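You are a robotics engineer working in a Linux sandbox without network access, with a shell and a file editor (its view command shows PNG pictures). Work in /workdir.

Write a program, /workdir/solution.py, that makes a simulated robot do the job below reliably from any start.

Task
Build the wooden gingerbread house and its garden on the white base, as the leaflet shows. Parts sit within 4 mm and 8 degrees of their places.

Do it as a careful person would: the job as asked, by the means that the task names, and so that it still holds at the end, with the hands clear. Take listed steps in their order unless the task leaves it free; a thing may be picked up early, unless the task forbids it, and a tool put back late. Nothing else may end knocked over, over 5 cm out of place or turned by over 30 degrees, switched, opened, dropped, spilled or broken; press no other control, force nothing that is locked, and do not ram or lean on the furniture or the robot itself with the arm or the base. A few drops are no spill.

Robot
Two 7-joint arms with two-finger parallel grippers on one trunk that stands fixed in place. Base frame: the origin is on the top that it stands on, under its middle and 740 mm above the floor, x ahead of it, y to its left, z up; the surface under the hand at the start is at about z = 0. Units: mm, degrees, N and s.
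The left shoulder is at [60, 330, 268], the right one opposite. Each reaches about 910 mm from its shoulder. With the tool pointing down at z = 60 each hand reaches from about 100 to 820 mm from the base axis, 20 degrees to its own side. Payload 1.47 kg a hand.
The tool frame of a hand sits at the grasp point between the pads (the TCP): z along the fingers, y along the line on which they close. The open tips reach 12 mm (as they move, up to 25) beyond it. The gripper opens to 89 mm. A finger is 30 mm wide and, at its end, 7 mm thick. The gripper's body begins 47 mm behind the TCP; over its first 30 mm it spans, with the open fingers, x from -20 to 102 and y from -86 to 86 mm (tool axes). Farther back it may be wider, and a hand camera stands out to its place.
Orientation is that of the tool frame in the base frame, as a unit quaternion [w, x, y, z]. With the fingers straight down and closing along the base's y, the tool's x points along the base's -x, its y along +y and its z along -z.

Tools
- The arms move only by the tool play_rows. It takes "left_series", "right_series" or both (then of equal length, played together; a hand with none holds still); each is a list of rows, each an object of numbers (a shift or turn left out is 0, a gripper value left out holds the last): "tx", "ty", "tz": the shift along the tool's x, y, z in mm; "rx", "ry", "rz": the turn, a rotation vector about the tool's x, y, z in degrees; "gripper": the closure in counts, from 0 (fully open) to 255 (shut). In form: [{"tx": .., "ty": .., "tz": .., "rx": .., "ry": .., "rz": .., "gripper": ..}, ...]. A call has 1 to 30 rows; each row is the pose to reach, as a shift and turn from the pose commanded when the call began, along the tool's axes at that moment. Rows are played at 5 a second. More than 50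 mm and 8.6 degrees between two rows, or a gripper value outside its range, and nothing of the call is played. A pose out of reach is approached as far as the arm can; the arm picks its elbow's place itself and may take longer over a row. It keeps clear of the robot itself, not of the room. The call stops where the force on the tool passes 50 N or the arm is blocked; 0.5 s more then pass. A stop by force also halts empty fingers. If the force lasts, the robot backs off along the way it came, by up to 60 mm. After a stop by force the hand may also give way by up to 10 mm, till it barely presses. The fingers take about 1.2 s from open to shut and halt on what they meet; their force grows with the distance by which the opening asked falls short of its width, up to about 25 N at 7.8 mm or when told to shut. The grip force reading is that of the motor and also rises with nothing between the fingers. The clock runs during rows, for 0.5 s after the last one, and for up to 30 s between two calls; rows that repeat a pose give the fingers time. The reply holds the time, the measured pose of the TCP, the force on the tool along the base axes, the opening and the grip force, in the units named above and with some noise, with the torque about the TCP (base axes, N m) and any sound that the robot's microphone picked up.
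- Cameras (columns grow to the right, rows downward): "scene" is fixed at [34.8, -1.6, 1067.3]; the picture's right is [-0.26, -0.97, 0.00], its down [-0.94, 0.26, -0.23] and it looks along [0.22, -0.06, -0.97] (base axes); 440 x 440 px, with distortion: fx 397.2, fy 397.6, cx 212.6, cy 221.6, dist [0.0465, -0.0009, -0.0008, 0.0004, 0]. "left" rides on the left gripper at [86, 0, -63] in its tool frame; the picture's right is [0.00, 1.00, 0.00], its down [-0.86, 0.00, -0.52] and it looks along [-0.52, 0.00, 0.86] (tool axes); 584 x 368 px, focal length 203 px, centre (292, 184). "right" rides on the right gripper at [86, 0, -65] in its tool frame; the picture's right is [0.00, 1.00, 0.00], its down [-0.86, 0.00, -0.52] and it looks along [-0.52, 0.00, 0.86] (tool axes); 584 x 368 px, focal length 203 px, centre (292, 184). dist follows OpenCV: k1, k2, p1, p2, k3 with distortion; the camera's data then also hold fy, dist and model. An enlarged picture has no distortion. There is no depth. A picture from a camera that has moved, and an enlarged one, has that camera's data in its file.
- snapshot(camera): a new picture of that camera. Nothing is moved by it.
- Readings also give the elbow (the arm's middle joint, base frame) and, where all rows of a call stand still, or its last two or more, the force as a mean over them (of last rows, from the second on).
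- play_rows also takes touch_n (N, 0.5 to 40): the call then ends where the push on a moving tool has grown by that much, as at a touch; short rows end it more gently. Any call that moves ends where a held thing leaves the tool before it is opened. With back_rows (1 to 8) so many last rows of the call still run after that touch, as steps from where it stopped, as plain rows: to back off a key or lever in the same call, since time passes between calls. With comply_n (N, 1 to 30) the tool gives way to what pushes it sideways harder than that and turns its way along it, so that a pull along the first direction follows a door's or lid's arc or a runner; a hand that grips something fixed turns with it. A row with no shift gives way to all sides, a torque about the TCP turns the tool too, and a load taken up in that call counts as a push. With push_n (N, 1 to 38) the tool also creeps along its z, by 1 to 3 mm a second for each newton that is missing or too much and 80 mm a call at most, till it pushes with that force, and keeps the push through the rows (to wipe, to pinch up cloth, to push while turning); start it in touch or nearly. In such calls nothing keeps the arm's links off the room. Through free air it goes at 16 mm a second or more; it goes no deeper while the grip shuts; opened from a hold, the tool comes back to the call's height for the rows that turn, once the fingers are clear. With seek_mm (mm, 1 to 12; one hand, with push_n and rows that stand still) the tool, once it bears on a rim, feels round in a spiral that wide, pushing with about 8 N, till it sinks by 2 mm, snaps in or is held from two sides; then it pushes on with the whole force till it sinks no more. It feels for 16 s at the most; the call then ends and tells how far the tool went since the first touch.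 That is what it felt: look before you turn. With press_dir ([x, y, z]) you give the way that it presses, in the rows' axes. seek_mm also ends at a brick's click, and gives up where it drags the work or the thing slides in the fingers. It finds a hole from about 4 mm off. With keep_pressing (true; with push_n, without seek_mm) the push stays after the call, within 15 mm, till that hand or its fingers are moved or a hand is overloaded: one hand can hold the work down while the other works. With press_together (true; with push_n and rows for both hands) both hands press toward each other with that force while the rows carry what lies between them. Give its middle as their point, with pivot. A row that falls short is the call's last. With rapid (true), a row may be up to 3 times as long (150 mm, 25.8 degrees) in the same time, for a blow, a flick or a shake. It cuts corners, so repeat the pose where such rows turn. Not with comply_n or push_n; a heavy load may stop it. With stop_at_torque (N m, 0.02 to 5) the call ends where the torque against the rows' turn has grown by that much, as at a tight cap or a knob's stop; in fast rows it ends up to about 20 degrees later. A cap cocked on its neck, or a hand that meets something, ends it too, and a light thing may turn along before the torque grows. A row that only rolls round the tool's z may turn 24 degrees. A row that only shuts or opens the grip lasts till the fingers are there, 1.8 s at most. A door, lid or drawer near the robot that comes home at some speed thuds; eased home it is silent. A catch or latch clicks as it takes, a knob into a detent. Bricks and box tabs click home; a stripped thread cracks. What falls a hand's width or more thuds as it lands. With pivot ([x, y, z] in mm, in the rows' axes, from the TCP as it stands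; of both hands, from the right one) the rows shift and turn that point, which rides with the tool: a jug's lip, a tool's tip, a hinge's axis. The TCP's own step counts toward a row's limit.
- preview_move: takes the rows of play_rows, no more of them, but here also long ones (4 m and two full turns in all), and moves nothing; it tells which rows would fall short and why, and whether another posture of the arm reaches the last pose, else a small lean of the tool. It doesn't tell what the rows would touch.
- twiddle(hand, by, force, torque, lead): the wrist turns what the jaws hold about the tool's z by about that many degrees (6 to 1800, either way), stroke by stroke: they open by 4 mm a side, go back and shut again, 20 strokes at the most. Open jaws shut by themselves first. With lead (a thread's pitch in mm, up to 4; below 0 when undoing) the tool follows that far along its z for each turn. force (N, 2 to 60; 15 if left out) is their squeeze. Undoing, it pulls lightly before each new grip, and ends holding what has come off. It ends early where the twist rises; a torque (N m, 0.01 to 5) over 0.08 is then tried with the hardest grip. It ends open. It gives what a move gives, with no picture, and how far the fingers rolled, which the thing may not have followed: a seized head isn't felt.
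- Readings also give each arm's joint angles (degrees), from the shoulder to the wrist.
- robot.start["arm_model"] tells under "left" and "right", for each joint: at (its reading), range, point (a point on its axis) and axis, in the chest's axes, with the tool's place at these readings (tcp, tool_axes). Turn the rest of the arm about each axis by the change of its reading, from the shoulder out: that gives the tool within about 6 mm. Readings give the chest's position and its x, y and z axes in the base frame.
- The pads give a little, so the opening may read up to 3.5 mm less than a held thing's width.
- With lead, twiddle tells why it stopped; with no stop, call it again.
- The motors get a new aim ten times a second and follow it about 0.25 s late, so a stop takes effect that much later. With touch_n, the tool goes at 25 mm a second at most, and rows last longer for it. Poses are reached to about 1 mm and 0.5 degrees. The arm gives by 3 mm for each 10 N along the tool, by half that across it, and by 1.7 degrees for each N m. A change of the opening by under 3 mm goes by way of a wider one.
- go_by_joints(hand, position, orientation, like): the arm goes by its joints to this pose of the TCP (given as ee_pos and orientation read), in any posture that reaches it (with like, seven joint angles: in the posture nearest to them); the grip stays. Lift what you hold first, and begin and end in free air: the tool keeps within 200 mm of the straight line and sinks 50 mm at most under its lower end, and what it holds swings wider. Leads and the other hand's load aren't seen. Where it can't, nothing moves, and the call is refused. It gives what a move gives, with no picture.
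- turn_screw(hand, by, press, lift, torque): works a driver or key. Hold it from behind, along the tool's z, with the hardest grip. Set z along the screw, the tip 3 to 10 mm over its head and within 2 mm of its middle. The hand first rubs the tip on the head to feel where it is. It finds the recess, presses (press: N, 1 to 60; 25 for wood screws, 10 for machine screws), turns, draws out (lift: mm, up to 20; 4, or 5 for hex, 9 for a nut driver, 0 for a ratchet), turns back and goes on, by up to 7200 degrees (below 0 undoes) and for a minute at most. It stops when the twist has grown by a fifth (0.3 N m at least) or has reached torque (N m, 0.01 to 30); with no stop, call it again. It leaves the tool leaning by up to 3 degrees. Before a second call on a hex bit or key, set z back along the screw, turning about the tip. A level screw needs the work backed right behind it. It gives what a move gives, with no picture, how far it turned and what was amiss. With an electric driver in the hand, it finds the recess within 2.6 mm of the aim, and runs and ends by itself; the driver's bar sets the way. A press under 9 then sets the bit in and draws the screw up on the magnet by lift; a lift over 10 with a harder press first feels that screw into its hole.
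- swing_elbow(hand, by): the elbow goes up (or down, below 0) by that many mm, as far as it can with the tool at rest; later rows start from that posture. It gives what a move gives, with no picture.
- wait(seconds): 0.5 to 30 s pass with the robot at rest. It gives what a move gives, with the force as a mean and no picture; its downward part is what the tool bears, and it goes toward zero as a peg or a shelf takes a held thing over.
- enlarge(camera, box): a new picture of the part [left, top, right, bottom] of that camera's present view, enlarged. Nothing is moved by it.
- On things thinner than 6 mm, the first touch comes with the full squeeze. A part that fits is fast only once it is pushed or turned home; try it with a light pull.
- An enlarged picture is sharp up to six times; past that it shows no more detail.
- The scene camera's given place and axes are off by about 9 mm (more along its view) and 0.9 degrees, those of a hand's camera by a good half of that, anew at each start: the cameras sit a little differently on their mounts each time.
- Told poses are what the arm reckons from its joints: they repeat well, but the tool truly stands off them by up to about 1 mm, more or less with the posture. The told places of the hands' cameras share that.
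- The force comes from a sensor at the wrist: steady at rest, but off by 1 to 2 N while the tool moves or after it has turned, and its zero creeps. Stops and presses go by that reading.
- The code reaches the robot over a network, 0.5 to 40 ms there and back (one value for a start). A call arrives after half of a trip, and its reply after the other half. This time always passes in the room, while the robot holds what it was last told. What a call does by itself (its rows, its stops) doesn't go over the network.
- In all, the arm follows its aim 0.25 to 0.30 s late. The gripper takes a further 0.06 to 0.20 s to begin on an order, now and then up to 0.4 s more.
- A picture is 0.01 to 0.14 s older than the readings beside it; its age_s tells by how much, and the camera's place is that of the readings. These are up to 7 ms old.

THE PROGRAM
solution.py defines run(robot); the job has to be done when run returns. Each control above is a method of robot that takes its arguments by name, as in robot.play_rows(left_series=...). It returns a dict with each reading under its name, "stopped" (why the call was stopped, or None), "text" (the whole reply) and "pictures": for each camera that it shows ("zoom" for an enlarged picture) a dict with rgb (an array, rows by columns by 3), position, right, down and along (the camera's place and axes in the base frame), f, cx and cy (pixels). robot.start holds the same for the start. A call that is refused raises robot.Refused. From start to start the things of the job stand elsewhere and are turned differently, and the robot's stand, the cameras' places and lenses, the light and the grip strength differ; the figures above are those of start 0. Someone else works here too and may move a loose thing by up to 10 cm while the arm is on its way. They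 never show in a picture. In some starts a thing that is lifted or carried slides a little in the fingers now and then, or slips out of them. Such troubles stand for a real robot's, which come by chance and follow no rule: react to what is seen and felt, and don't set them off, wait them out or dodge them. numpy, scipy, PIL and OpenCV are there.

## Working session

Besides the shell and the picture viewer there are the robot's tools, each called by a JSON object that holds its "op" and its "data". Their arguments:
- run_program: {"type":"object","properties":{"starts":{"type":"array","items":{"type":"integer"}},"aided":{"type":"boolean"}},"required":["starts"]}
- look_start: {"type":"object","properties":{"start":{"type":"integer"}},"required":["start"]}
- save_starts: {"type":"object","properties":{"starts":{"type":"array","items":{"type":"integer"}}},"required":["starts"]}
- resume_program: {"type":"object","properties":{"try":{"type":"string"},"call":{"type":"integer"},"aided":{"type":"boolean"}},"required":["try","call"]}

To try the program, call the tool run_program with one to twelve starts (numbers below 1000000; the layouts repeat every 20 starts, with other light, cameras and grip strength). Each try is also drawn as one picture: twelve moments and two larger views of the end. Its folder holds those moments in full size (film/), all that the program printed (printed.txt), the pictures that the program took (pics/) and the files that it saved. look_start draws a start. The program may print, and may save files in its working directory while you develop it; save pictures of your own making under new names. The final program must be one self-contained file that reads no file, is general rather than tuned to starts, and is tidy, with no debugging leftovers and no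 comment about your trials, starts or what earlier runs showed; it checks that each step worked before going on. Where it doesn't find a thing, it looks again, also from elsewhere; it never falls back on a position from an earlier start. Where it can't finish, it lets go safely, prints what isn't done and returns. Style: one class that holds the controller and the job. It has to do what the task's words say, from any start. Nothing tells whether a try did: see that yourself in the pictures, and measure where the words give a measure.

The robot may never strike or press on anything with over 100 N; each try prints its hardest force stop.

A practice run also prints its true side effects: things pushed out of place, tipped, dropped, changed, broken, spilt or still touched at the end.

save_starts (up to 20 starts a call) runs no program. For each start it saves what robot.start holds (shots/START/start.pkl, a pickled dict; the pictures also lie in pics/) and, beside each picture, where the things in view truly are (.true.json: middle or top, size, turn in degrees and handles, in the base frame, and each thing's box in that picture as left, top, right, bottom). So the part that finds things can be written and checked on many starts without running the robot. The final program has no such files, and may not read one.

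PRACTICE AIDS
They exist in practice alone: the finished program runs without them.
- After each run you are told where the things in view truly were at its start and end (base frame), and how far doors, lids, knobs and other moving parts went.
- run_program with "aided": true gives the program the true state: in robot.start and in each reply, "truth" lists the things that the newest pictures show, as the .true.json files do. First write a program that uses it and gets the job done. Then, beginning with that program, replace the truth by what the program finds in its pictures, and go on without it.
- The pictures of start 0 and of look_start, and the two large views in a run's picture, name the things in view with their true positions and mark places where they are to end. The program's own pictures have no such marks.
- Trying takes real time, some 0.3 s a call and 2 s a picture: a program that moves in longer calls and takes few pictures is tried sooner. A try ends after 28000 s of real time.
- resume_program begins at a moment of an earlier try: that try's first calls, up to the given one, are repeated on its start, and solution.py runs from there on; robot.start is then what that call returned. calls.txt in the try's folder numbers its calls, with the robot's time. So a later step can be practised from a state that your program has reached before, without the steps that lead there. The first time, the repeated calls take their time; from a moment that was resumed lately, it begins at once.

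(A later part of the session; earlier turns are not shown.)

```bash
cd /workdir && cat src/50_control.py src/60_find.py src/70_plan.py src/80_job.py src/90_run.py
```

```text
class GingerbreadBuilder:
    """Drives the two arms and their cameras, and builds the house. A step that fails raises RuntimeError."""

    def __init__(self, robot):
        self.robot = robot
        self.reading, self.tool = {}, {}
        self.note(robot.start)
        self.aim = dict(self.tool)
        self.limits = np.array(robot.start["arm_model"]["right"]["range"])
        self.mount = {hand: inverse(self.tool[hand]) @ camera_pose(robot.start["pictures"][hand]) for hand in HANDS}
        self.mount_error = {hand: np.eye(4) for hand in HANDS}
        self.balance = {hand: np.array([.93, 1, 1.08], np.float32) for hand in HANDS}
        self.held = dict.fromkeys(HANDS)
        self.things = []
        self.base = None
        self.left_limit = 495.0
        self.at_rest = True

    # ------------------------------------------------------------ readings

    def note(self, reply):
        self.reading.update(reply)
        for hand in HANDS:
            self.tool[hand] = shift(*reply[hand + "_ee_pos"])
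            self.tool[hand][:3, :3] = Rotation.from_quat(np.roll(reply[hand + "_orientation"], -1)).as_matrix()
        return reply["stopped"]

    def posture(self, hand):
        return np.array(self.reading[hand + "_joint angles"], float)

    def opening(self, hand):
        return float(np.clip(self.reading[hand + "_width"], 0, 89))

    def rest(self):
        if not self.at_rest:
            self.note(self.robot.wait(seconds=.5))
            self.at_rest = True

    def picture(self, hand, points=None, box=None):
        """A view from a hand's camera, enlarged to show these points or this box of pixels."""
        self.rest()
        whole = self.robot.start["pictures"][hand]
        size = np.array(whole["rgb"].shape[1::-1])
        if points is not None:
            expected = SimpleNamespace(pose=self.tool[hand] @ self.mount[hand] @ self.mount_error[hand],
                                       focal=whole["f"], centre=size / 2)
            places = np.clip(project(expected, points)[0], 0, size)
            half = size / 2 * np.clip((np.ptp(places, axis=0) / size).max() + .04, 1 / 6, 1)
            middle = np.clip((places.min(0) + places.max(0)) / 2, half, size - half)
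            box = np.r_[middle - half, middle + half].round(2).tolist()
        if box is None:
            return self.view_of(hand, self.robot.snapshot(camera=hand)["pictures"][hand])
        return self.view_of(hand, self.robot.enlarge(camera=hand, box=box)["pictures"]["zoom"])

    def view_of(self, hand, picture):
        told = camera_pose(picture)
        self.tool[hand] = told @ inverse(self.mount[hand])
        boxes = [(self.tool[each], middle, half + .8) for each in HANDS
                 for middle, half in list(zip(*gripper_boxes(self.opening(each))))[:-2 if each == hand else None]]
        balls = [np.c_[arm_at(each, self.posture(each))[1][0], RADII][~ON_TOOL] for each in HANDS]
        return SimpleNamespace(
            hand=hand, whole=picture["f"] < 1.01 * self.robot.start["pictures"][hand]["f"], told=told, pose=told @ self.mount_error[hand], focal=picture["f"], balance=self.balance[hand],
            centre=np.array([picture["cx"], picture["cy"]]) - .5, size=np.array(picture["rgb"].shape[1::-1]),
            image=cv2.GaussianBlur(np.asarray(picture["rgb"], np.float32), (0, 0), .7), balls=np.vstack(balls + [MAST]),
            robot=joined(*[moved(dict(triangles=CUBE["triangles"] * half + middle, facing=CUBE["facing"]), pose)
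                           for pose, middle, half in boxes]))

    # ------------------------------------------------------------ straight moves

    def play(self, hand, poses, **options):
        """Moves the tool through these poses. Returns why it was stopped, or None."""
        begin, stopped = inverse(self.aim[hand]), None
        rows = [dict(zip(("tx", "ty", "tz", "rx", "ry", "rz"), steps(begin @ pose).tolist())) for pose in poses[:30]]
        stopped = self.note(self.robot.play_rows(**{hand + "_series": rows}, **options))
        self.at_rest = False
        if not stopped:
            self.aim[hand] = poses[len(rows) - 1]
        elif "row's line" in stopped:
            way = unit(poses[-1][:3, 3] - self.aim[hand][:3, 3])
            self.aim[hand] = shift(*way * (way @ (self.tool[hand] - poses[-1])[:3, 3])) @ poses[-1]
        if "measured one" in (stopped or "") or length((self.aim[hand] - self.tool[hand])[:3, 3]) > 8:
            self.rest()
            self.aim[hand] = self.tool[hand]
            stopped = stopped or "the arm fell short"
        return stopped if stopped or len(poses) <= 30 else self.play(hand, poses[30:], **options)

    def move(self, hand, goal, pace=25.0, **options):
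        """Moves in a straight line, by at most `pace` mm a row."""
        way = steps(inverse(self.aim[hand]) @ goal)
        count = int(max(length(way[:3]) / pace, length(way[3:]) / 8)) + 1
        return self.play(hand, [self.aim[hand] @ nudge(way * (k + 1) / count) for k in range(count)], **options)

    def grip(self, hand, opening):
        """Sets the fingers to an opening in mm; 0 shuts them with full force."""
        counts = round(float(np.interp(opening, (0, 8, 88.7), (255, 231, 0))))
        self.note(self.robot.play_rows(**{hand + "_series": [{"gripper": counts}] * 2}))

    # ------------------------------------------------------------ postures and long moves

    def standing(self, *without):
        """The known things that no hand holds."""
        left_out = [*without, *self.held.values()]
        return [thing for thing in self.things if thing.pose is not None and not any(thing is each for each in left_out)]

    def cloud(self, *without):
        return np.vstack([[(0, 0, 0)]] + [carry(thing.pose, CLOUDS[thing.kind]) for thing in self.standing(*without)])

    def room_gap(self, balls):
        """For rows of an arm's balls, the least gap to the room's side wall, the mast and the arm itself."""
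        return np.min([self.left_limit - (balls[..., 1] + RADII).max(1), gap_between(balls, RADII, MAST[:, :3], MAST[:, 3]),
                       gap_between(balls[:, -12:], RADII[-12:], balls[:, :7], RADII[:7]) + 10], 0)

    def rate_postures(self, hand, pose, tree):
        """The postures that reach a pose safely, and how awkward each is."""
        postures = postures_for(hand, pose)
        slack = np.minimum(postures - self.limits[:, 0], self.limits[:, 1] - postures).min(1, initial=99)
        chosen = (slack > 2) & (abs(postures[:, [0, 2, 4]]) < [150, 105, 125]).all(1) & (postures[:, 3] > 36)
        if not chosen.any():
            return postures[chosen], slack[chosen]
        postures, balls = postures[chosen], arm_at(hand, postures[chosen])[1]
        wrist = tree.query(balls[:, -12:-6], distance_upper_bound=100)[0] - RADII[-12:-6]
        gap = np.minimum(self.room_gap(balls), wrist.min(1))
        cost = (abs(postures) @ [0, 0, .3, 0, .2, 0, .05] + 3 * np.maximum(12 - slack[chosen], 0) + 2 * np.maximum(45 - gap, 0)
                + np.maximum(65 - postures[:, 3], 0) + 2 * np.clip(22 - postures[:, 5], 0, 30))
        return postures[gap > 12], cost[gap > 12]

    def choose_posture(self, hand, poses, tree, start=None):
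        """The cost and the posture at the first of some poses, from which straight moves reach the others."""
        postures, cost = self.rate_postures(hand, poses[0], tree)
        for pose in poses[1:]:
            later, later_cost = self.rate_postures(hand, pose, tree) if len(postures) else (postures, cost)
            change = length((postures[:, None] - later) * [.6, 1, .6, 1, 1, 1, 1])
            cost = cost + np.where(change < 60, later_cost + 2 * np.maximum(change - 25, 0), np.inf).min(1, initial=np.inf)
        change = abs(postures - (self.posture(hand) if start is None else start))
        cost = cost + .08 * change.max(1, initial=0) + .04 * change.sum(1)
        return (cost.min(), postures[cost.argmin()]) if np.isfinite(cost).any() else (np.inf, None)

    def way_is_free(self, hand, start, end, tree):
        """Whether the way by the joints keeps clear of everything, or at least as clear as its ends are."""
        poses, balls = arm_at(hand, np.linspace(start, end, int(abs(end - start).max() / 4) + 6))
        points, radii = balls[:, 8:], RADII[8:]
        if self.held[hand]:
            load = carry(self.held[hand].in_hand, thinned(CLOUDS[self.held[hand].kind], 20))
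            points = np.hstack([points, [carry(pose, load) for pose in poses]])
            radii = np.r_[radii, np.full(len(load), 5)]
        gaps = [((tree.query(points, distance_upper_bound=120)[0] - radii).min(1), 30),
                ((points[..., 2] - radii).min(1), 85), (self.room_gap(balls), 18),
                (gap_between(balls, RADII, arm_at(OTHER[hand], self.posture(OTHER[hand]))[1], RADII), 25)]
        return all(gap.min() >= min(wanted, gap[0] - 3, max(gap[-1] - 3, 0)) for gap, wanted in gaps)

    def raised(self, hand, posture, height, tree):
        postures, cost = self.rate_postures(hand, shift(z=height) @ arm_at(hand, posture)[0][0], tree)
        return [postures[np.argmin(cost + length(postures - posture))]] if len(postures) and height else []

    def find_way(self, hand, end):
        """Postures to go through, or None."""
        start, tree = self.posture(hand), cKDTree(self.cloud())
        middle = np.array([(start[0] + start[2] + end[0] + end[2]) / 2, -8, 0, 105, 0, 83, (start[6] + end[6]) / 2])
        for between in ([], [middle]):
            for up, down in ((0, 0), (60, 0), (0, 60), (60, 60), (130, 0), (130, 60), (60, 130), (170, 170)):
                way = [start, *self.raised(hand, start, up, tree), *between, *self.raised(hand, end, down, tree), end]
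                if all(self.way_is_free(hand, a, b, tree) for a, b in zip(way, way[1:])):
                    return way[1:]
        return None

    def follow(self, hand, way):
        for posture in way:
            pose = arm_at(hand, posture)[0][0]
            try:
                stopped = self.note(self.robot.go_by_joints(
                    hand=hand, position=pose[:3, 3].tolist(), like=posture.tolist(),
                    orientation=np.roll(Rotation.from_matrix(pose[:3, :3]).as_quat(), 1).tolist()))
            except self.robot.Refused as refusal:
                raise RuntimeError(f"the {hand} arm can't go there: {refusal}") from None
            self.at_rest = False
            self.aim[hand] = self.tool[hand] if stopped else pose
            if stopped:
                raise RuntimeError(stopped)

    def make_room(self, hand, postures):
        """Swings the other arm aside if it is in the way of these postures of this one."""
        other, balls = OTHER[hand], arm_at(hand, postures)[1]
        if gap_between(balls, RADII, arm_at(other, self.posture(other))[1], RADII).min() > 40:
            return
        spots = [np.array([swing, -15, 0, 118, 0, 77, self.posture(other)[6]]) for swing in range(10, -61, -10)]
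        gaps = [min(gap_between(balls, RADII, there, RADII).min(), 70) if self.room_gap(there)[0] > 20 else -np.inf
                for spot in spots for there in [arm_at(other, spot)[1]]]
        for index in np.argsort(np.negative(gaps), kind="stable"):
            way = self.find_way(other, spots[index]) if gaps[index] > 0 else None
            if way:
                return self.follow(other, way)

    def travel(self, hand, posture):
        self.make_room(hand, np.linspace(self.posture(hand), posture, 9)[1:])
        way = self.find_way(hand, posture)
        if not way:
            raise RuntimeError(f"no free way for the {hand} arm")
        self.follow(hand, way)

    # ------------------------------------------------------------ finding things

    def scenery(self, *without):
        """The placed shapes of the known things, held ones included."""
        held = [moved(SHAPES[part.kind], self.tool[hand] @ part.in_hand) for hand, part in self.held.items()
                if part and not any(part is each for each in without)]
        return held + [moved(SHAPES[thing.kind], thing.pose) for thing in self.standing(*without)]

    def discover(self, kind, views):
        """Fits for the unknown things of this kind that the views show, the best first."""
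        shape, others = LOOKS[kind], self.scenery()
        floors = () if kind in FURNITURE else ("rack", "tray") if kind == "ridge" else ("rack", "tray", "base")
        solid_things = [thing for thing in self.standing() if thing.kind not in floors]
        taken = [carry(thing.pose, CLOUDS[thing.kind]) for thing in solid_things]
        yaws = (-120, -60) if kind in ("tray", "leaflet") else (0, 360)
        seeds = [(score, pose @ rest, view) for view in views if view.whole for rest in RESTS[kind]
                 for score, pose in search(view, moved(shape, rest), taken, yaws)]
        fits = []
        for _, pose, view in sorted(seeds, key=lambda seed: -seed[0])[:4 if kind in FURNITURE else 24]:
            about = shift(*carry(pose, shape["edge"].mean(0)))
            if kind in FURNITURE:
                fits.append(fit_shape(shape, pose, [view], others, (6, 6, 4, .4, .4, 3), about))
            else:
                ray = unit(view.pose[:3, 3] - about[:3, 3])
                about = about @ spin(np.degrees(np.cross((0, 0, 1), ray)))
                fits.append(fit_shape(shape, shift(*4 * ray) @ pose, views, others, (3, 3, 12, 8, 8, 8), about))
        found = []
        for fit in sorted(fits, key=lambda fit: -fit.score):
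            fit.kind = kind
            if all(overlap(fit, each) < .3 for each in found + solid_things):
                found.append(fit)
        return found

    def polish(self, fit, views):
        """A small part may lie otherwise than it first seemed: tries all its resting poses about the same middle."""
        kind, middle, others, tried = fit.kind, carry(fit.pose, MIDDLES[fit.kind]), self.scenery(), []
        for rest, yaw in itertools.product(RESTS[kind] * (len(RESTS[kind]) > 1), range(0, 360, 30)):
            pose = turn("z", yaw) @ rest
            pivot = (0, 0, 49) if kind == "candy post" else MIDDLES[kind]
            pose = shift(*carry(fit.pose, pivot) - carry(pose, pivot)) @ pose
            if all(misfit(kind, pose, each)[1] > 10 for each in tried):
                tried.append(pose)
                other = fit_shape(SHAPES[kind], pose, views, others, (4, 4, 6, 6, 6, 12), shift(*middle))
                other.kind = kind
                fit = max(fit, other, key=lambda each: each.score)
        return fit

    def add(self, kind, pose):
        self.things.append(SimpleNamespace(kind=kind, pose=pose, in_hand=None, goal=None))
        return self.things[-1]

    def go(self, hand, *poses):
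        """Goes by the joints to the first pose, in a posture from which straight moves reach the others."""
        posture = self.choose_posture(hand, poses, cKDTree(self.cloud()))[1]
        if posture is None:
            raise RuntimeError(f"the {hand} arm doesn't reach there")
        self.travel(hand, posture)

    def overview(self, hand, x, y, height=360):
        self.go(hand, shift(x, y, height) @ DOWN)
        return [self.picture(hand)] + [self.picture(hand, box=[left, top, left + 260, top + 164])
                                       for left in (32, 292) for top in (0, 150)]

    def calibrate(self, hand):
        """Finds how the camera sits on the hand, from views of the base, which lies flat on the table."""
        sightings, (x, y) = [], self.base.pose[:2, 3]
        heading = np.degrees(np.arctan2(y - SHOULDER[1] * MIRROR[hand][1], x - SHOULDER[0]))
        for yaw in (-135, -45, 45, 135):
            try:
                self.go(hand, shift(x, y, 230) @ turn("z", heading + yaw) @ DOWN)
            except RuntimeError:
                continue
            view = self.picture(hand, carry(self.base.pose, HULLS["base"] * 1.1))
            fit = fit_shape(SHAPES["base"], self.base.pose, [view], [], (9, 9, 6, .6, .6, 1.5), self.base.pose)
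            fit = fit_shape(SHAPES["base"], fit.pose, [view], [], (2, 2, 3, .6, .6, .5), fit.pose)
            SHOW("cal", [view], "base", fit)  #dev
            if fit.score > .5:
                weight = np.linalg.inv(np.linalg.cholesky(fit.doubt + np.diag([.1, .1, .1, .04, .04, .04]) ** 2))
                sightings.append((view.told, inverse(view.pose) @ fit.pose, weight))

        def base_pose(guess):
            return flat(self.base.pose) @ shift(*guess[6:8]) @ turn("z", guess[8])

        def misses(guess):
            return np.concatenate([weight @ steps(inverse(base_pose(guess)) @ told @ nudge(guess[:6]) @ seen)
                                   for told, seen, weight in sightings] + [guess[:6] / (4, 4, 4, .4, .4, .4)])

        solution = least_squares(misses, np.zeros(9))
        LOG("cal", hand, len(sightings), solution.x, abs(solution.fun).max())  #dev
        if len(sightings) < 2 or abs(solution.fun).max() > 6:
            raise RuntimeError("the views of the base don't agree")
        self.mount_error[hand], self.base.pose = nudge(solution.x[:6]), base_pose(solution.x)

    def survey(self):
        right = self.overview("right", 400, -400) + self.overview("right", 400, -110)
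        self.balance["right"][:] = white_balance(right[5].image)
        self.base = self.add("base", flat(self.discover("base", right[5:])[0].pose))
        self.add("leaflet", flat(self.discover("leaflet", right[5:])[0].pose))
        self.calibrate("right")
        left = self.overview("left", 400, 330) + self.overview("left", 400, 40)
        self.balance["left"][:] = white_balance(left[5].image)
        self.calibrate("left")
        for view in right + left:
            view.pose = view.told @ self.mount_error[view.hand]
        KEEP("survey", right + left)  #dev
        rack = self.add("rack", flat(self.discover("rack", left)[0].pose))
        self.left_limit = max(self.left_limit, rack.pose[1, 3] + 250)
        for kind, pose in RACK:
            self.add(kind, rack.pose @ pose)
        self.add("tray", flat(self.discover("tray", right)[0].pose))
        for kind in ("roof panel", "ridge", "candy post", "chimney"):
            for fit in self.discover(kind, right + left[5:])[:sum(each == kind for each, _ in STEPS)]:
                self.add(kind, self.polish(fit, right + left[5:]).pose)
                LOG(kind, fit.score, self.things[-1].pose[:3, 3])  #dev

    # ------------------------------------------------------------ planning

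    def station(self, hand, kind, pose, grasp, scene, placing):
        """The best way to reach a grasp on a part at this pose, or at one that looks the same; None if there is none."""
        best = None
        for index, twin in enumerate(SYMMETRIES[kind]):
            tool = pose @ twin @ grasp
            if tool[2, 2] > -.35:
                continue
            gaps = {spare: min(gripper_gap(tool @ shift(z=-back), GRIPS[kind][2] + spare, scene.near) for back in (0, 35))
                    for spare in ([7] if placing else [20, 9])}
            spare = max(gaps, key=lambda each: min(gaps[each], 4))
            if gaps[spare] < 1.2:
                continue
            if placing:
                hover = pose @ twin @ shift(z=SEATS[kind][0] + HOVER) @ grasp
                poses = [shift(z=30) @ hover @ shift(z=-30), tool, tool @ shift(z=-55)]
            else:
                poses = [tool @ shift(z=-STAND_OFF), tool, shift(z=LIFT) @ tool]
            key = hand, index, grasp[:3, :3].tobytes()
            if key not in scene.costs:
                scene.costs[key] = self.choose_posture(hand, poses, scene.tree)[0]
            cost = scene.costs[key] / 3 + 10 * max(5 - gaps[spare], 0) + 10 * (spare == 9) + 40 * (1 + tool[2, 2])
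            if cost < (best.cost if best else np.inf):
                best = SimpleNamespace(cost=cost, pose=pose @ twin, poses=poses, opening=GRIPS[kind][2] + spare)
        return best

    def scene_at(self, pose, part):
        points = self.cloud(part)
        return SimpleNamespace(near=points[length(points - pose[:3, 3]) < 260], tree=cKDTree(points), costs={})

    def plan(self, part, goal, hands=HANDS):
        """The hand and the grasp that take a part to a goal most easily, or None."""
        pose, best = part.pose, None
        if part.kind == "candy post":
            pose = pose @ turn("z", np.degrees(np.arctan2(pose[2, 1], pose[2, 0])))
        source, target = self.scene_at(pose, part), self.scene_at(goal, part)
        for options, hand in itertools.product(grasps_of(part.kind), hands):
            for cost, grasp in options:
                if best and cost > best.cost - 10:
                    break
                place = self.station(hand, part.kind, goal, grasp, target, True)
                pick = place and self.station(hand, part.kind, pose, grasp, source, False)
                if pick and cost + pick.cost + place.cost < (best.cost if best else np.inf):
                    best = SimpleNamespace(cost=cost + pick.cost + place.cost, hand=hand, part=part, grasp=grasp, pick=pick, place=place)
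        return best

    # ------------------------------------------------------------ measuring

    def look_at(self, hand, thing, spread, views=None):
        """Fits a thing anew in a close view, or in the given ones."""
        pose = self.tool[hand] @ thing.in_hand if self.held[hand] is thing else thing.pose
        hull = MIDDLES[thing.kind] + (HULLS[thing.kind] - MIDDLES[thing.kind]) * 1.1
        views = views or [self.picture(hand, carry(pose, hull))]
        pose = self.tool[hand] @ thing.in_hand if self.held[hand] is thing else thing.pose
        about = shift(*carry(pose, (0, 0, GRIPS[thing.kind][0])))
        about[:3, :3] = (self.tool[hand] if self.held[hand] is thing else pose)[:3, :3]
        fit = fit_shape(SHAPES[thing.kind], pose, views, self.scenery(thing), spread, about)
        SHOW("held" if self.held[hand] is thing else "look", views, thing.kind, fit, self.scenery(thing), pose, about)  #dev
        return fit

    def built(self):
        return [self.base] + [thing for thing in self.standing() if thing.goal is not None]

    def find_site(self, hand, anchors, views):
        """Measures where the base and what is built on it stand, by these of their things."""
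        shape = joined(*[moved(SHAPES[thing.kind], inverse(self.base.pose) @ thing.pose) for thing in anchors])
        about = shift(*np.mean([thing.pose[:3, 3] for thing in anchors], 0) - self.base.pose[:3, 3]) @ self.base.pose
        fit = fit_shape(shape, self.base.pose, views, self.scenery(*anchors), (2.5, 2.5, 1.5, .3, .3, .8), about)
        SHOW("site", views, shape, fit, self.scenery(*anchors), self.base.pose, about)  #dev
        if fit.score < .4:
            raise RuntimeError("the base isn't where it was")
        change = fit.pose @ inverse(self.base.pose)
        for thing in self.built():
            thing.pose = change @ thing.pose

    # ------------------------------------------------------------ picking and placing

    def pick(self, plan):
        hand, part = plan.hand, plan.part
        self.grip(hand, plan.pick.opening + 30)
        self.go(hand, *plan.pick.poses)
        part.pose = plan.pick.pose
        spread = (3, 3, 1, .7, .3, 1) if part.kind in PLATES else (4, 4, 4, 4, 4, 4)
        fit = self.look_at(hand, part, spread)
        if fit.score < .3:
            raise RuntimeError(f"the {part.kind} isn't where it was")
        part.pose = fit.pose
        self.grip(hand, plan.pick.opening)
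        self.move(hand, part.pose @ plan.grasp @ shift(z=-40))
        part.pose = self.look_at(hand, part, np.minimum(spread, 1.5)).pose
        self.move(hand, part.pose @ plan.grasp @ shift(z=-36))
        if self.move(hand, part.pose @ plan.grasp, 3, touch_n=5):
            raise RuntimeError(f"the hand met something on its way to the {part.kind}")
        self.grip(hand, 0)
        self.rest()
        LOG("grasp", steps(inverse(self.aim[hand]) @ self.tool[hand]), STATE(self, hand))  #dev
        if abs(self.opening(hand) - GRIPS[part.kind][2]) > 3.5:
            raise RuntimeError(f"the fingers didn't get hold of the {part.kind}")
        part.in_hand, self.held[hand] = inverse(self.tool[hand]) @ part.pose, part
        self.move(hand, shift(z=16) @ self.aim[hand], 4)
        self.move(hand, shift(z=LIFT - 16) @ self.aim[hand], 15)
        part.in_hand = inverse(self.tool[hand]) @ self.look_at(hand, part, (1.5, .7, 1.5, .6, 2, .6)).pose

    def bring(self, hand, pose):
        """Moves to a pose as exactly as the arm's friction lets it."""
        offset = np.zeros(6)
        for _ in range(4):
            self.move(hand, pose @ nudge(offset), 5)
            self.rest()
            miss = steps(inverse(pose) @ self.tool[hand])
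            LOG("bring", offset, miss)  #dev
            if length(miss[:3]) < .15:
                break
            offset[:3] -= miss[:3]

    def seat(self, hand, part, goal):
        way, play = SEATS[part.kind]
        grasp = inverse(part.in_hand)

        def height():
            return (inverse(goal) @ self.tool[hand] @ part.in_hand)[2, 3]

        for x, y in [(0, 0), (0, 1), (0, -1), (1, 0), (-1, 0), (1, 1), (-1, 1), (-1, -1), (1, -1)]:
            aim = goal @ shift(1.4 * play * x, 1.4 * play * y)
            self.bring(hand, aim @ shift(z=way + 2) @ grasp)
            stopped = self.move(hand, shift(*goal[:3, 2] * -5) @ self.aim[hand], .5, touch_n=3)
            LOG("peck", x, y, bool(stopped), steps(inverse(goal) @ self.tool[hand] @ part.in_hand), STATE(self, hand))  #dev
            if not stopped:
                stopped = self.move(hand, shift(*goal[:3, 2] * -(height() + 2)) @ self.aim[hand], max(way / 28, .8), touch_n=5)
                LOG("home", bool(stopped), steps(inverse(goal) @ self.tool[hand] @ part.in_hand), STATE(self, hand))  #dev
                if height() < 2:
                    return
            self.move(hand, shift(*goal[:3, 2] * (way + 4 - height())) @ self.aim[hand], 4)
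        raise RuntimeError(f"the {part.kind} doesn't go in")

    def place(self, plan, goal):
        hand, part = plan.hand, plan.part
        self.go(hand, *plan.place.poses)
        twin = inverse(self.base.pose) @ nearest_twin(part.kind, self.base.pose @ goal, plan.place.pose)
        self.move(hand, self.base.pose @ twin @ shift(z=SEATS[part.kind][0] + HOVER) @ inverse(part.in_hand), 15)
        views = [self.picture(hand, carry(self.base.pose, HULLS["base"])),
                 self.picture(hand, np.vstack([carry(self.tool[hand] @ part.in_hand, HULLS[part.kind]),
                                               carry(self.base.pose @ twin, HULLS[part.kind])]))]
        anchors = ([self.base] if SEATS[part.kind][0] == 12 else
                   [thing for thing in self.built() if thing.kind == "ridge" or part.kind != "chimney"])
        self.find_site(hand, anchors, views)
        part.in_hand = inverse(self.tool[hand]) @ self.look_at(hand, part, (1.5, .7, 1.5, .6, 2, .6), views[1:]).pose
        SAVE(self, "hover")  #dev
        self.seat(hand, part, self.base.pose @ twin)
        part.pose, part.goal, self.held[hand] = self.tool[hand] @ part.in_hand, goal, None
        self.grip(hand, plan.place.opening)
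        self.move(hand, self.aim[hand] @ shift(z=-55), 10)
        self.grip(hand, 60)
        views = [self.picture(hand, carry(self.base.pose, HULLS["base"]))]
        self.find_site(hand, anchors, views)
        part.pose = self.look_at(hand, part, (1.5, 1.5, 1.5, 1.5, 1.5, 1.5)).pose
        print(part.kind, misfit(part.kind, part.pose, self.base.pose @ goal).round(1))

    def build(self):
        if not self.things:
            self.survey()
        for kind, goal in STEPS[len(self.built()) - 1:]:
            SAVE(self, "step")  #dev
            plans = [self.plan(part, self.base.pose @ goal) for part in self.standing() if part.kind == kind and part.goal is None]
            plan = min(filter(None, plans), key=lambda each: each.cost)
            LOG("=====", kind, plan.hand, plan.cost, steps(plan.grasp))  #dev
            self.pick(plan)
            self.place(plan, goal)


def run(robot):
    GingerbreadBuilder(robot).build()
```

```bash
cd /workdir && cat tools/hooks.py tools/dev.py tools/show.py tools/build.sh tools/t_find.py tools/t_plan.py tools/par.sh; ls runs/012_start11; cat runs/012_start11/log.txt | cut -c1-220 | head -80
```

```text
# ======== dev hooks
import pickle,os,time,traceback
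np.set_printoptions(suppress=True,precision=2,linewidth=200)
DEV=SimpleNamespace(calls=0,n=0,time=0,t0=time.time())
def _f(x): return '%.2f'%x if isinstance(x,(float,np.floating)) else '['+' '.join('%.2f'%v for v in x.ravel())+']' if isinstance(x,np.ndarray) else str(x)
def LOG(*a):
    with open('log.txt','a') as f: f.write('%d %.0fs '%(DEV.calls,DEV.time)+' '.join(map(_f,a))+'\n')
def STATE(b,h): return 'F%s M%s w%.1f'%(b.reading[h+'_force'],b.reading[h+'_moment'],b.reading[h+'_width'])
def _pack(v): return dict(vars(v),image=v.raw,raw=None)
def KEEP(name,views,/,**k): pickle.dump(([_pack(v) for v in views],k),open(name+'.pkl','wb'))
def SHOW(tag,views,shape,fit,others=(),prior=None,about=None):
    DEV.n+=1; name=shape if isinstance(shape,str) else 'site'; sh=SHAPES[shape] if isinstance(shape,str) else shape
    LOG('#%d'%DEV.n,tag,name,'%.2f(%.2f %.2f) n%d'%(fit.score,fit.outline,fit.skin,fit.points),'' if prior is None else steps(inverse(about)@fit.pose@inverse(prior)@about))
    b=DEV.b
    KEEP('f%03d'%DEV.n,views,tag=tag,name=name,shape=None if isinstance(shape,str) else sh,pose=fit.pose,prior=prior,about=about,doubt=fit.doubt,tool=dict(b.tool),
         things=[(t.kind,t.pose) for t in b.standing()]+[(p.kind,b.tool[h]@p.in_hand) for h,p in b.held.items() if p])
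def SAVE(b,tag):
    LOG('save',tag); pickle.dump({k:v for k,v in vars(b).items() if k not in('robot','reading','view_of')},open('state%d.pkl'%DEV.calls,'wb'))
class Spy:
    def __init__(s,r): s._r=r; s.start=r.start; s.Refused=r.Refused
    def __getattr__(s,n):
        def call(**k):
            DEV.calls+=1; r=getattr(s._r,n)(**k); DEV.time=r.get('time',DEV.time)
            if r.get('stopped') and 'touch_n' not in k: LOG('STOP',n,r['stopped'][:100])
            snd=[l for l in r['text'].split('\n') if 'sound' in l.lower() or 'thud' in l]
            if snd: LOG('SOUND',snd,[x for x in r if x not in s.start])
            if r.get('truth'): DEV.truth=r['truth']
            return r
        return call
def run(robot):
    spy=Spy(robot)
    if RESUME:
        spy.start=dict(pickle.load(open(os.path.dirname(RESUME)+'/start.pkl','rb')))
    pickle.dump(spy.start,open('start.pkl','wb'))
    b=DEV.b=GingerbreadBuilder(spy); vo=b.view_of
    def view_of(h,p):
        v=vo(h,p); v.raw=np.asarray(p['rgb'],np.uint8); return v
    b.view_of=view_of
    if RESUME:
        vars(b).update(pickle.load(open(RESUME,'rb'))); DEV.calls=int(RESUME.split('state')[-1][:-4]); b.at_rest=False; b.rest()
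    try: globals().get('experiment',GingerbreadBuilder.build)(b)
    except Exception: print(traceback.format_exc()[-200:]); LOG('CRASH',traceback.format_exc())
    LOG('end, real %.0f s'%(time.time()-DEV.t0))
import sys,glob,pickle,json,time
sys.path.insert(0,'/workdir/tools')
for f in sorted(glob.glob('/workdir/src/[0-8]*.py')): exec(compile(open(f).read(),f,'exec')) if not f.split('/')[-1].startswith(('5','6','7','8')) else None
_c=''.join(open(f).read() for f in sorted(glob.glob('/workdir/src/[5-8]*.py')))
open('/tmp/_cls.py','w').write(_c); exec(compile(_c,'/tmp/_cls.py','exec'))
from tile import tile
from PIL import Image
np.set_printoptions(suppress=True,precision=2,linewidth=170)
def load(f): return pickle.load(open(f,'rb'))
KIND={'snow base':'base','toy door':'door','cookie figure':'figure','icing ridge':'ridge','wall board':'rack','roof board':'tray','gingerbread house leaflet':'leaflet'}
def kind_of(t): return KIND.get(t['name'],t['name'])
def true_pose(t):
    return shift(*t['centre'])@turn('z',t['yaw'])@shift(*-MIDDLES[kind_of(t)])
def mkview(d):
    v=SimpleNamespace(**d); v.raw=d['image']; v.whole=d['focal']<210; v.image=cv2.GaussianBlur(np.asarray(d['image'],np.float32),(0,0),.7); return v
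def survey(s):
    views,truth=load(f'/workdir/data/s{s}.pkl'); return [mkview(d) for d in views],[t for t in truth if kind_of(t) in SHAPES]
def overlay(v,placed,others=(),k=2,crop=True,pad=25,size=None,cols=((0,255,255),(255,0,255),(0,255,0))):
    es=[edges_in(v,p,list(others),np.eye(4)) for p in placed]
    allp=np.vstack([e.places for e in es]+[np.zeros((0,2))])
    if crop and len(allp):
        lo=np.maximum(allp.min(0)-pad,0).astype(int); hi=np.minimum(allp.max(0)+pad,v.size).astype(int)
    else: lo=np.array([0,0]); hi=v.size
    if size: k=size/max(hi-lo)
    raw=v.raw if hasattr(v,'raw') else np.clip(v.image,0,255).astype(np.uint8)
    im=cv2.resize(np.ascontiguousarray(raw[lo[1]:hi[1],lo[0]:hi[0]]),None,fx=k,fy=k,interpolation=cv2.INTER_CUBIC)
    for i,e in enumerate(es):
        for p in e.places:
            q=((p-lo+.5)*k-.5)
            cv2.circle(im,tuple((q*16).round().astype(int).tolist()),10,cols[i%len(cols)],-1,cv2.LINE_AA,4)
    return im
def balance_from(v,pose):
    sh=moved(SHAPES['base'],pose); pts=sh['skin'][(sh['paint']==WHITE)&(sh['outward'][:,2]>.9)]
    c=pixels_at(v.image,project(v,pts[in_sight(v,pts,[])])[0]); return np.median(c[:,1:2]/c,0)
def balanced(s):
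    views,truth=survey(s); P=true_pose([t for t in truth if kind_of(t)=='base'][0])
    b={v.hand:balance_from(v,P) for v in views if v.tag[-3:]=='110' and v.focal<250}
    for v in views: v.balance=b[v.hand]
    return views,truth
def blank():
    b=GingerbreadBuilder.__new__(GingerbreadBuilder); b.things=[]; b.held=dict.fromkeys(HANDS); return b
def rough_cal(views,truth):
    from scipy.optimize import least_squares
    for h in HANDS:
        obs=[]
        for v in views:
            if v.hand!=h: continue
            for t in truth:
                k=kind_of(t)
                if k in('base','roof panel','side wall') and t['tilt']==0:
                    P=true_pose(t); r=fit_shape(SHAPES[k],P,[v],[],[6,6,4,.5,.5,1],P)
                    if r.score>.5 and r.points>200:
                        pts=some(SHAPES[k]['edge'],20); obs.append((v,carry(P,pts),project(v,carry(r.pose,pts))[0]))
        f=lambda x: np.concatenate([(project(SimpleNamespace(pose=v.told@nudge(x),focal=v.focal,centre=v.centre),a)[0]-b).ravel() for v,a,b in obs]+[x/[2,2,2,.2,.2,.2]])
        x=least_squares(f,np.zeros(6),loss='soft_l1').x
        for v in views:
            if v.hand==h: v.pose=v.told@nudge(x)
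def LOG(*a): pass
SHOW=KEEP=SAVE=STATE=LOG
def record(run,n):
    vs,k=load(f'/workdir/runs/{run}/f{n:03d}.pkl'); k=SimpleNamespace(**k); k.views=[mkview(d) for d in vs]
    k.shape=SHAPES[k.name] if k.shape is None else k.shape
    k.others=[moved(SHAPES[q],P) for q,P in k.things if not ((q==k.name or k.name=='site' and q=='base') and length((P-k.pose)[:3,3])<15)]
    return k
exec(open('/workdir/tools/dev.py').read())
run=sys.argv[1]; size=int(sys.argv[2]); ims=[]; lab=[]
for n in map(int,sys.argv[3:]):
    k=record(run,n)
    for v in k.views[-2:]: ims.append(overlay(v,[moved(k.shape,k.pose)],k.others,size=size,crop=False)); lab.append(f'{n} {k.tag} {k.name}')
tile(ims,'/workdir/v/a.png',labels=lab)
#!/bin/bash
# build.sh final | dev [state.pkl] [experiment.py]
cd /workdir
if [ "$1" = final ]; then cat src/*.py | grep -v '#dev$' > solution.py
else cat src/*.py tools/hooks.py $3 > solution.py; echo "RESUME='${2:+/workdir/$2}'" >> solution.py; fi
python3 -m py_compile solution.py
exec(open('/workdir/tools/dev.py').read())
for s in map(int,sys.argv[1:]):
    views,truth=survey(s); out=[]; b=blank()
    bal={v.hand:white_balance(v.image) for v in views if v.tag[-3:]=='110' and v.whole}
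    for v in views: v.balance=bal[v.hand]
    views=[v for v in views if v.tag!='base']; t0=time.time()
    for k in ('base','rack','tray','leaflet','roof panel','ridge','candy post','chimney'):
        vs=[v for v in views if not( k not in('base','rack','leaflet') and v.tag=='left400' or k=='rack' and v.hand=='right' or k in('base','leaflet') and '400' in v.tag or k=='tray' and v.hand=='left')]
        F=b.discover(k,vs); n=1+(k in('roof panel','candy post')); F[:n]=[b.polish(f,vs) for f in F[:n]]
        if k=='base': rough_cal(views,truth)
        T=[np.array(t['centre']) for t in truth if kind_of(t)==k]
        d=lambda P: min([length((carry(P,MIDDLES[k])-c)) for c in T],default=-1)
        out.append('%s %s/%.2f'%(k[:4],','.join('%.2f(%.0f)'%(f.score,d(f.pose)) for f in F[:n]),F[n].score if len(F)>n else 0))
        b.things+=[SimpleNamespace(kind=k,pose=f.pose) for f in F[:n]]
        if k=='rack': b.things+=[SimpleNamespace(kind=q,pose=F[0].pose@P) for q,P in RACK]
    pickle.dump([t for t in b.things if t.kind not in PLATES],open(f'/workdir/data/found{s}.pkl','wb'))
    print(s,'|'.join(out).replace('0.','.'),'%.0fs'%(time.time()-t0),flush=True)
exec(open('/workdir/tools/dev.py').read())
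for s in map(int,sys.argv[1:]):
    b=GingerbreadBuilder(SimpleNamespace(start=load(f'/workdir/shots/{s}/start.pkl')))
    b.things=load(f'/workdir/data/found{s}.pkl'); base,rack=b.things[:2]; out=[]; t0=time.time()
    for t in b.things[:4]: t.pose=shift(*t.pose[:2,3])@turn('z',np.degrees(np.arctan2(t.pose[1,0],t.pose[0,0])))
    b.things+=[SimpleNamespace(kind=k,pose=rack.pose@P) for k,P in RACK]
    b.left_limit=max(495,rack.pose[1,3]+250); done=[]
    for k,G in STEPS:
        ps=[b.plan(t,base.pose@G) for t in b.things if t.kind==k and not any(t is d for d in done)]
        ok=[p for p in ps if p]
        if not ok:
            t=[t for t in b.things if t.kind==k and not any(t is d for d in done)][0]; out.append(k[:4].upper()+' NONE')
        else:
            p=min(ok,key=lambda p:p.cost); t=p.part
            out.append('%s %s%.0f:%.0f'%(k[:2],p.hand[0].upper(),np.degrees(np.arccos(min(-p.grasp[2,2],1))),p.cost))
        t.pose=base.pose@G; done.append(t)
    print(s,' '.join(out),'%.0fs'%(time.time()-t0),flush=True)
#!/bin/bash
# par.sh script  a b c ... : runs on two cores
export OMP_NUM_THREADS=1 OPENBLAS_NUM_THREADS=1; f=$1; shift; A=(); B=(); i=0
for x in "$@"; do if ((i%2)); then B+=($x); else A+=($x); fi; i=$((i+1)); done
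python3 $f ${A[@]} >/tmp/o1 2>&1 & python3 $f ${B[@]} >/tmp/o2 2>&1; wait; cat /tmp/o1 /tmp/o2
calls.txt
f001.pkl
f002.pkl
f003.pkl
f004.pkl
f005.pkl
f006.pkl
f007.pkl
f008.pkl
f009.pkl
f010.pkl
f011.pkl
f012.pkl
f013.pkl
film
film.png
log.txt
pics
printed.txt
solution.py
start.pkl
state53.pkl
state76.pkl
survey.pkl
17 16s #1 cal base 0.77(0.77 0.98) n541 
20 21s #2 cal base 0.79(0.79 0.97) n533 
23 24s #3 cal base 0.76(0.76 0.98) n575 
26 28s #4 cal base 0.84(0.84 0.98) n530 
26 28s cal right 4 [-2.74 1.86 -10.27 -0.22 -0.12 -0.04 -4.19 1.59 0.07] 2.57
44 44s #5 cal base 0.73(0.73 0.98) n563 
47 48s #6 cal base 0.73(0.73 0.97) n541 
50 52s #7 cal base 0.67(0.67 0.97) n531 
53 56s #8 cal base 0.67(0.67 0.96) n574 
53 56s cal left 4 [-4.55 -1.25 2.61 -0.19 -0.35 -0.14 -2.12 0.98 -0.39] 1.33
53 56s roof panel 0.66 [424.04 -192.53 18.04]
53 56s roof panel 0.60 [284.28 -192.74 18.43]
53 56s ridge 0.52 [409.32 -336.43 6.66]
53 56s candy post 0.49 [188.32 -119.97 -3.55]
53 56s candy post 0.32 [205.75 -289.29 -0.54]
53 56s chimney 0.59 [486.35 -314.16 7.43]
53 56s save step
53 56s ===== side wall left 27.56 [0.00 0.00 87.38 180.00 0.00 0.00]
57 90s #9 look side wall 0.69(0.69 0.91) n190 [1.39 2.63 -0.03 0.14 -0.03 -0.04]
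61 94s #10 look side wall 0.68(0.68 0.91) n255 [-1.13 -0.21 -0.58 -0.66 -0.11 0.11]
65 100s grasp [0.09 -0.07 -0.24 0.03 -0.14 -0.01] F[-0.1, 0.0, -0.2] M[-0.01, 0.01, 0.0] w8.2
69 104s #11 held side wall 0.68(0.70 0.77) n201 [0.02 0.48 -0.23 0.27 0.43 0.38]
76 110s #12 site site 0.73(0.73 0.94) n777 [0.20 -0.77 -0.66 0.16 -0.04 -0.01]
76 110s #13 held side wall 0.67(0.74 0.68) n201 [-0.58 1.47 -0.27 -0.45 -0.66 -0.02]
76 110s save hover
78 113s bring [0.00 0.00 0.00 0.00 0.00 0.00] [0.33 -0.25 -0.03 -0.13 0.05 -0.18]
80 115s bring [-0.33 0.25 0.03 0.00 0.00 0.00] [0.33 -0.25 -0.03 -0.13 0.05 -0.18]
82 116s bring [-0.66 0.50 0.06 0.00 0.00 0.00] [-0.87 -0.23 0.07 -0.13 0.05 -0.18]
84 118s bring [0.22 0.73 -0.02 0.00 0.00 0.00] [0.24 0.75 0.27 -0.13 0.05 -0.30]
85 121s peck 0 0 True [1.12 -1.21 10.83 -0.25 -0.05 0.30] F[1.0, -0.5, 0.4] M[0.0, 0.01, 0.02] w8.2
88 124s bring [0.00 0.00 0.00 0.00 0.00 0.00] [0.02 -0.12 -0.23 -0.13 0.05 -0.18]
90 126s bring [-0.02 0.12 0.23 0.00 0.00 0.00] [0.02 -0.12 -0.23 -0.13 0.05 -0.18]
92 128s bring [-0.04 0.25 0.46 0.00 0.00 0.00] [0.02 -0.12 -0.23 -0.13 0.05 -0.18]
94 129s bring [-0.06 0.37 0.69 0.00 0.00 0.00] [0.02 -0.12 -0.23 -0.13 0.05 -0.30]
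95 131s peck 0 1 True [0.30 0.05 12.03 -0.13 -0.05 0.30] F[0.0, -0.1, 0.1] M[-0.01, -0.01, 0.01] w8.2
98 134s bring [0.00 0.00 0.00 0.00 0.00 0.00] [0.53 -0.57 0.37 -0.13 0.05 -0.30]
100 136s bring [-0.53 0.57 -0.37 0.00 0.00 0.00] [-0.36 0.44 -0.33 -0.13 0.05 -0.30]
102 137s bring [-0.18 0.13 -0.04 0.00 0.00 0.00] [0.64 0.33 -0.13 -0.13 0.05 -0.30]
104 139s bring [-0.82 -0.20 0.08 0.00 0.00 0.00] [-0.37 -0.56 0.17 -0.13 0.05 -0.30]
105 142s peck 0 -1 True [0.01 -0.56 11.63 -0.13 -0.05 0.30] F[0.6, 0.0, -0.1] M[-0.04, -0.09, 0.01] w8.2
108 144s bring [0.00 0.00 0.00 0.00 0.00 0.00] [0.61 -0.16 -0.23 -0.13 0.05 -0.18]
110 146s bring [-0.61 0.16 0.23 0.00 0.00 0.00] [-0.49 -0.25 -0.13 -0.13 0.05 -0.30]
112 148s bring [-0.12 0.41 0.35 0.00 0.00 0.00] [0.22 0.35 0.17 -0.13 0.05 -0.30]
114 150s bring [-0.33 0.06 0.18 0.00 0.00 0.00] [0.22 0.35 0.17 -0.13 0.05 -0.30]
115 153s peck 1 0 True [1.11 -1.01 10.73 -0.25 -0.05 0.18] F[0.2, -0.8, 0.1] M[-0.07, -0.06, -0.01] w8.2
118 155s bring [0.00 0.00 0.00 0.00 0.00 0.00] [0.65 0.06 -0.13 -0.13 0.05 -0.18]
120 157s bring [-0.65 -0.06 0.13 0.00 0.00 0.00] [-0.25 0.07 -0.33 -0.13 0.05 -0.30]
122 159s bring [-0.40 -0.12 0.46 0.00 0.00 0.00] [-0.25 0.07 -0.33 -0.13 0.05 -0.30]
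124 161s bring [-0.16 -0.19 0.79 0.00 0.00 0.00] [-0.25 0.07 -0.33 -0.13 0.05 -0.30]
125 163s peck -1 0 True [-0.21 0.34 12.13 -0.13 -0.05 0.30] F[-0.4, 0.1, 0.3] M[-0.03, -0.06, 0.0] w8.2
128 166s bring [0.00 0.00 0.00 0.00 0.00 0.00] [0.20 -0.33 0.07 -0.13 0.05 -0.18]
130 167s bring [-0.20 0.33 -0.07 0.00 0.00 0.00] [0.20 -0.33 0.07 -0.13 0.05 -0.30]
132 169s bring [-0.40 0.67 -0.15 0.00 0.00 0.00] [0.11 0.77 -0.33 -0.13 0.05 -0.18]
134 171s bring [-0.51 -0.10 0.18 0.00 0.00 0.00] [-0.10 -0.13 0.27 -0.13 0.05 -0.18]
135 173s peck 1 1 True [0.49 0.45 11.83 -0.13 -0.05 0.18] F[-0.2, -0.2, 0.4] M[0.03, -0.01, 0.0] w8.2
138 176s bring [0.00 0.00 0.00 0.00 0.00 0.00] [0.33 -0.62 -0.23 -0.13 0.05 -0.18]
140 178s bring [-0.33 0.62 0.23 0.00 0.00 0.00] [-0.25 0.29 0.07 -0.13 0.05 -0.18]
142 180s bring [-0.08 0.33 0.16 0.00 0.00 0.00] [-0.35 0.29 0.07 -0.13 0.05 -0.18]
144 181s bring [0.27 0.04 0.09 0.00 0.00 0.00] [0.65 0.38 0.27 -0.13 0.05 -0.18]
145 184s peck -1 1 True [0.51 -0.60 11.13 -0.36 -0.05 0.18] F[0.2, -0.9, 0.0] M[-0.11, -0.05, -0.02] w8.2
148 187s bring [0.00 0.00 0.00 0.00 0.00 0.00] [0.55 -0.66 -0.53 -0.13 0.05 -0.18]
150 189s bring [-0.55 0.66 0.53 0.00 0.00 0.00] [-0.53 0.55 0.07 -0.13 0.05 -0.30]
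152 190s bring [-0.02 0.11 0.46 0.00 0.00 0.00] [0.75 -0.87 0.07 -0.13 0.05 -0.18]
154 192s bring [-0.76 0.98 0.39 0.00 0.00 0.00] [-0.44 0.35 0.27 -0.13 0.05 -0.18]
155 194s peck -1 -1 True [-0.65 -1.37 11.93 -0.13 0.06 0.30] F[-0.2, 0.3, 0.3] M[-0.04, -0.01, -0.01] w8.2
158 197s bring [0.00 0.00 0.00 0.00 0.00 0.00] [0.01 -0.57 0.07 -0.13 0.05 -0.30]
160 199s bring [-0.01 0.57 -0.07 0.00 0.00 0.00] [0.23 0.53 0.27 -0.13 0.05 -0.18]
162 201s bring [-0.24 0.04 -0.35 0.00 0.00 0.00] [0.11 -0.47 -0.73 -0.13 0.05 -0.18]
164 202s bring [-0.35 0.52 0.38 0.00 0.00 0.00] [0.03 0.53 0.37 -0.13 0.05 -0.18]
165 205s peck 1 -1 True [1.19 -1.14 10.83 -0.13 -0.16 0.30] F[1.0, -0.4, -1.0] M[0.01, -0.12, 0.01] w8.2
166 206s CRASH Traceback (most recent call last):
  File "solution.py", line 1200, in run
    try: globals().get('experiment',GingerbreadBuilder.build)(b)
         ~~~~~~~~~~~~~~~~~~~~~~~~~~~~~~~~~~~~~~~~~~~~~~~~~~~~^^^
  File "solution.py", line 1153, in build
    self.place(plan, goal)
    ~~~~~~~~~~^^^^^^^^^^^^
  File "solution.py", line 1134, in place
    self.seat(hand, part, self.base.pose @ twin)
    ~~~~~~~~~^^^^^^^^^^^^^^^^^^^^^^^^^^^^^^^^^^^
```

```bash
cd /workdir && python3 tools/show.py 012_start11 870 10 11 12 13
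```

```text
(no output)
```

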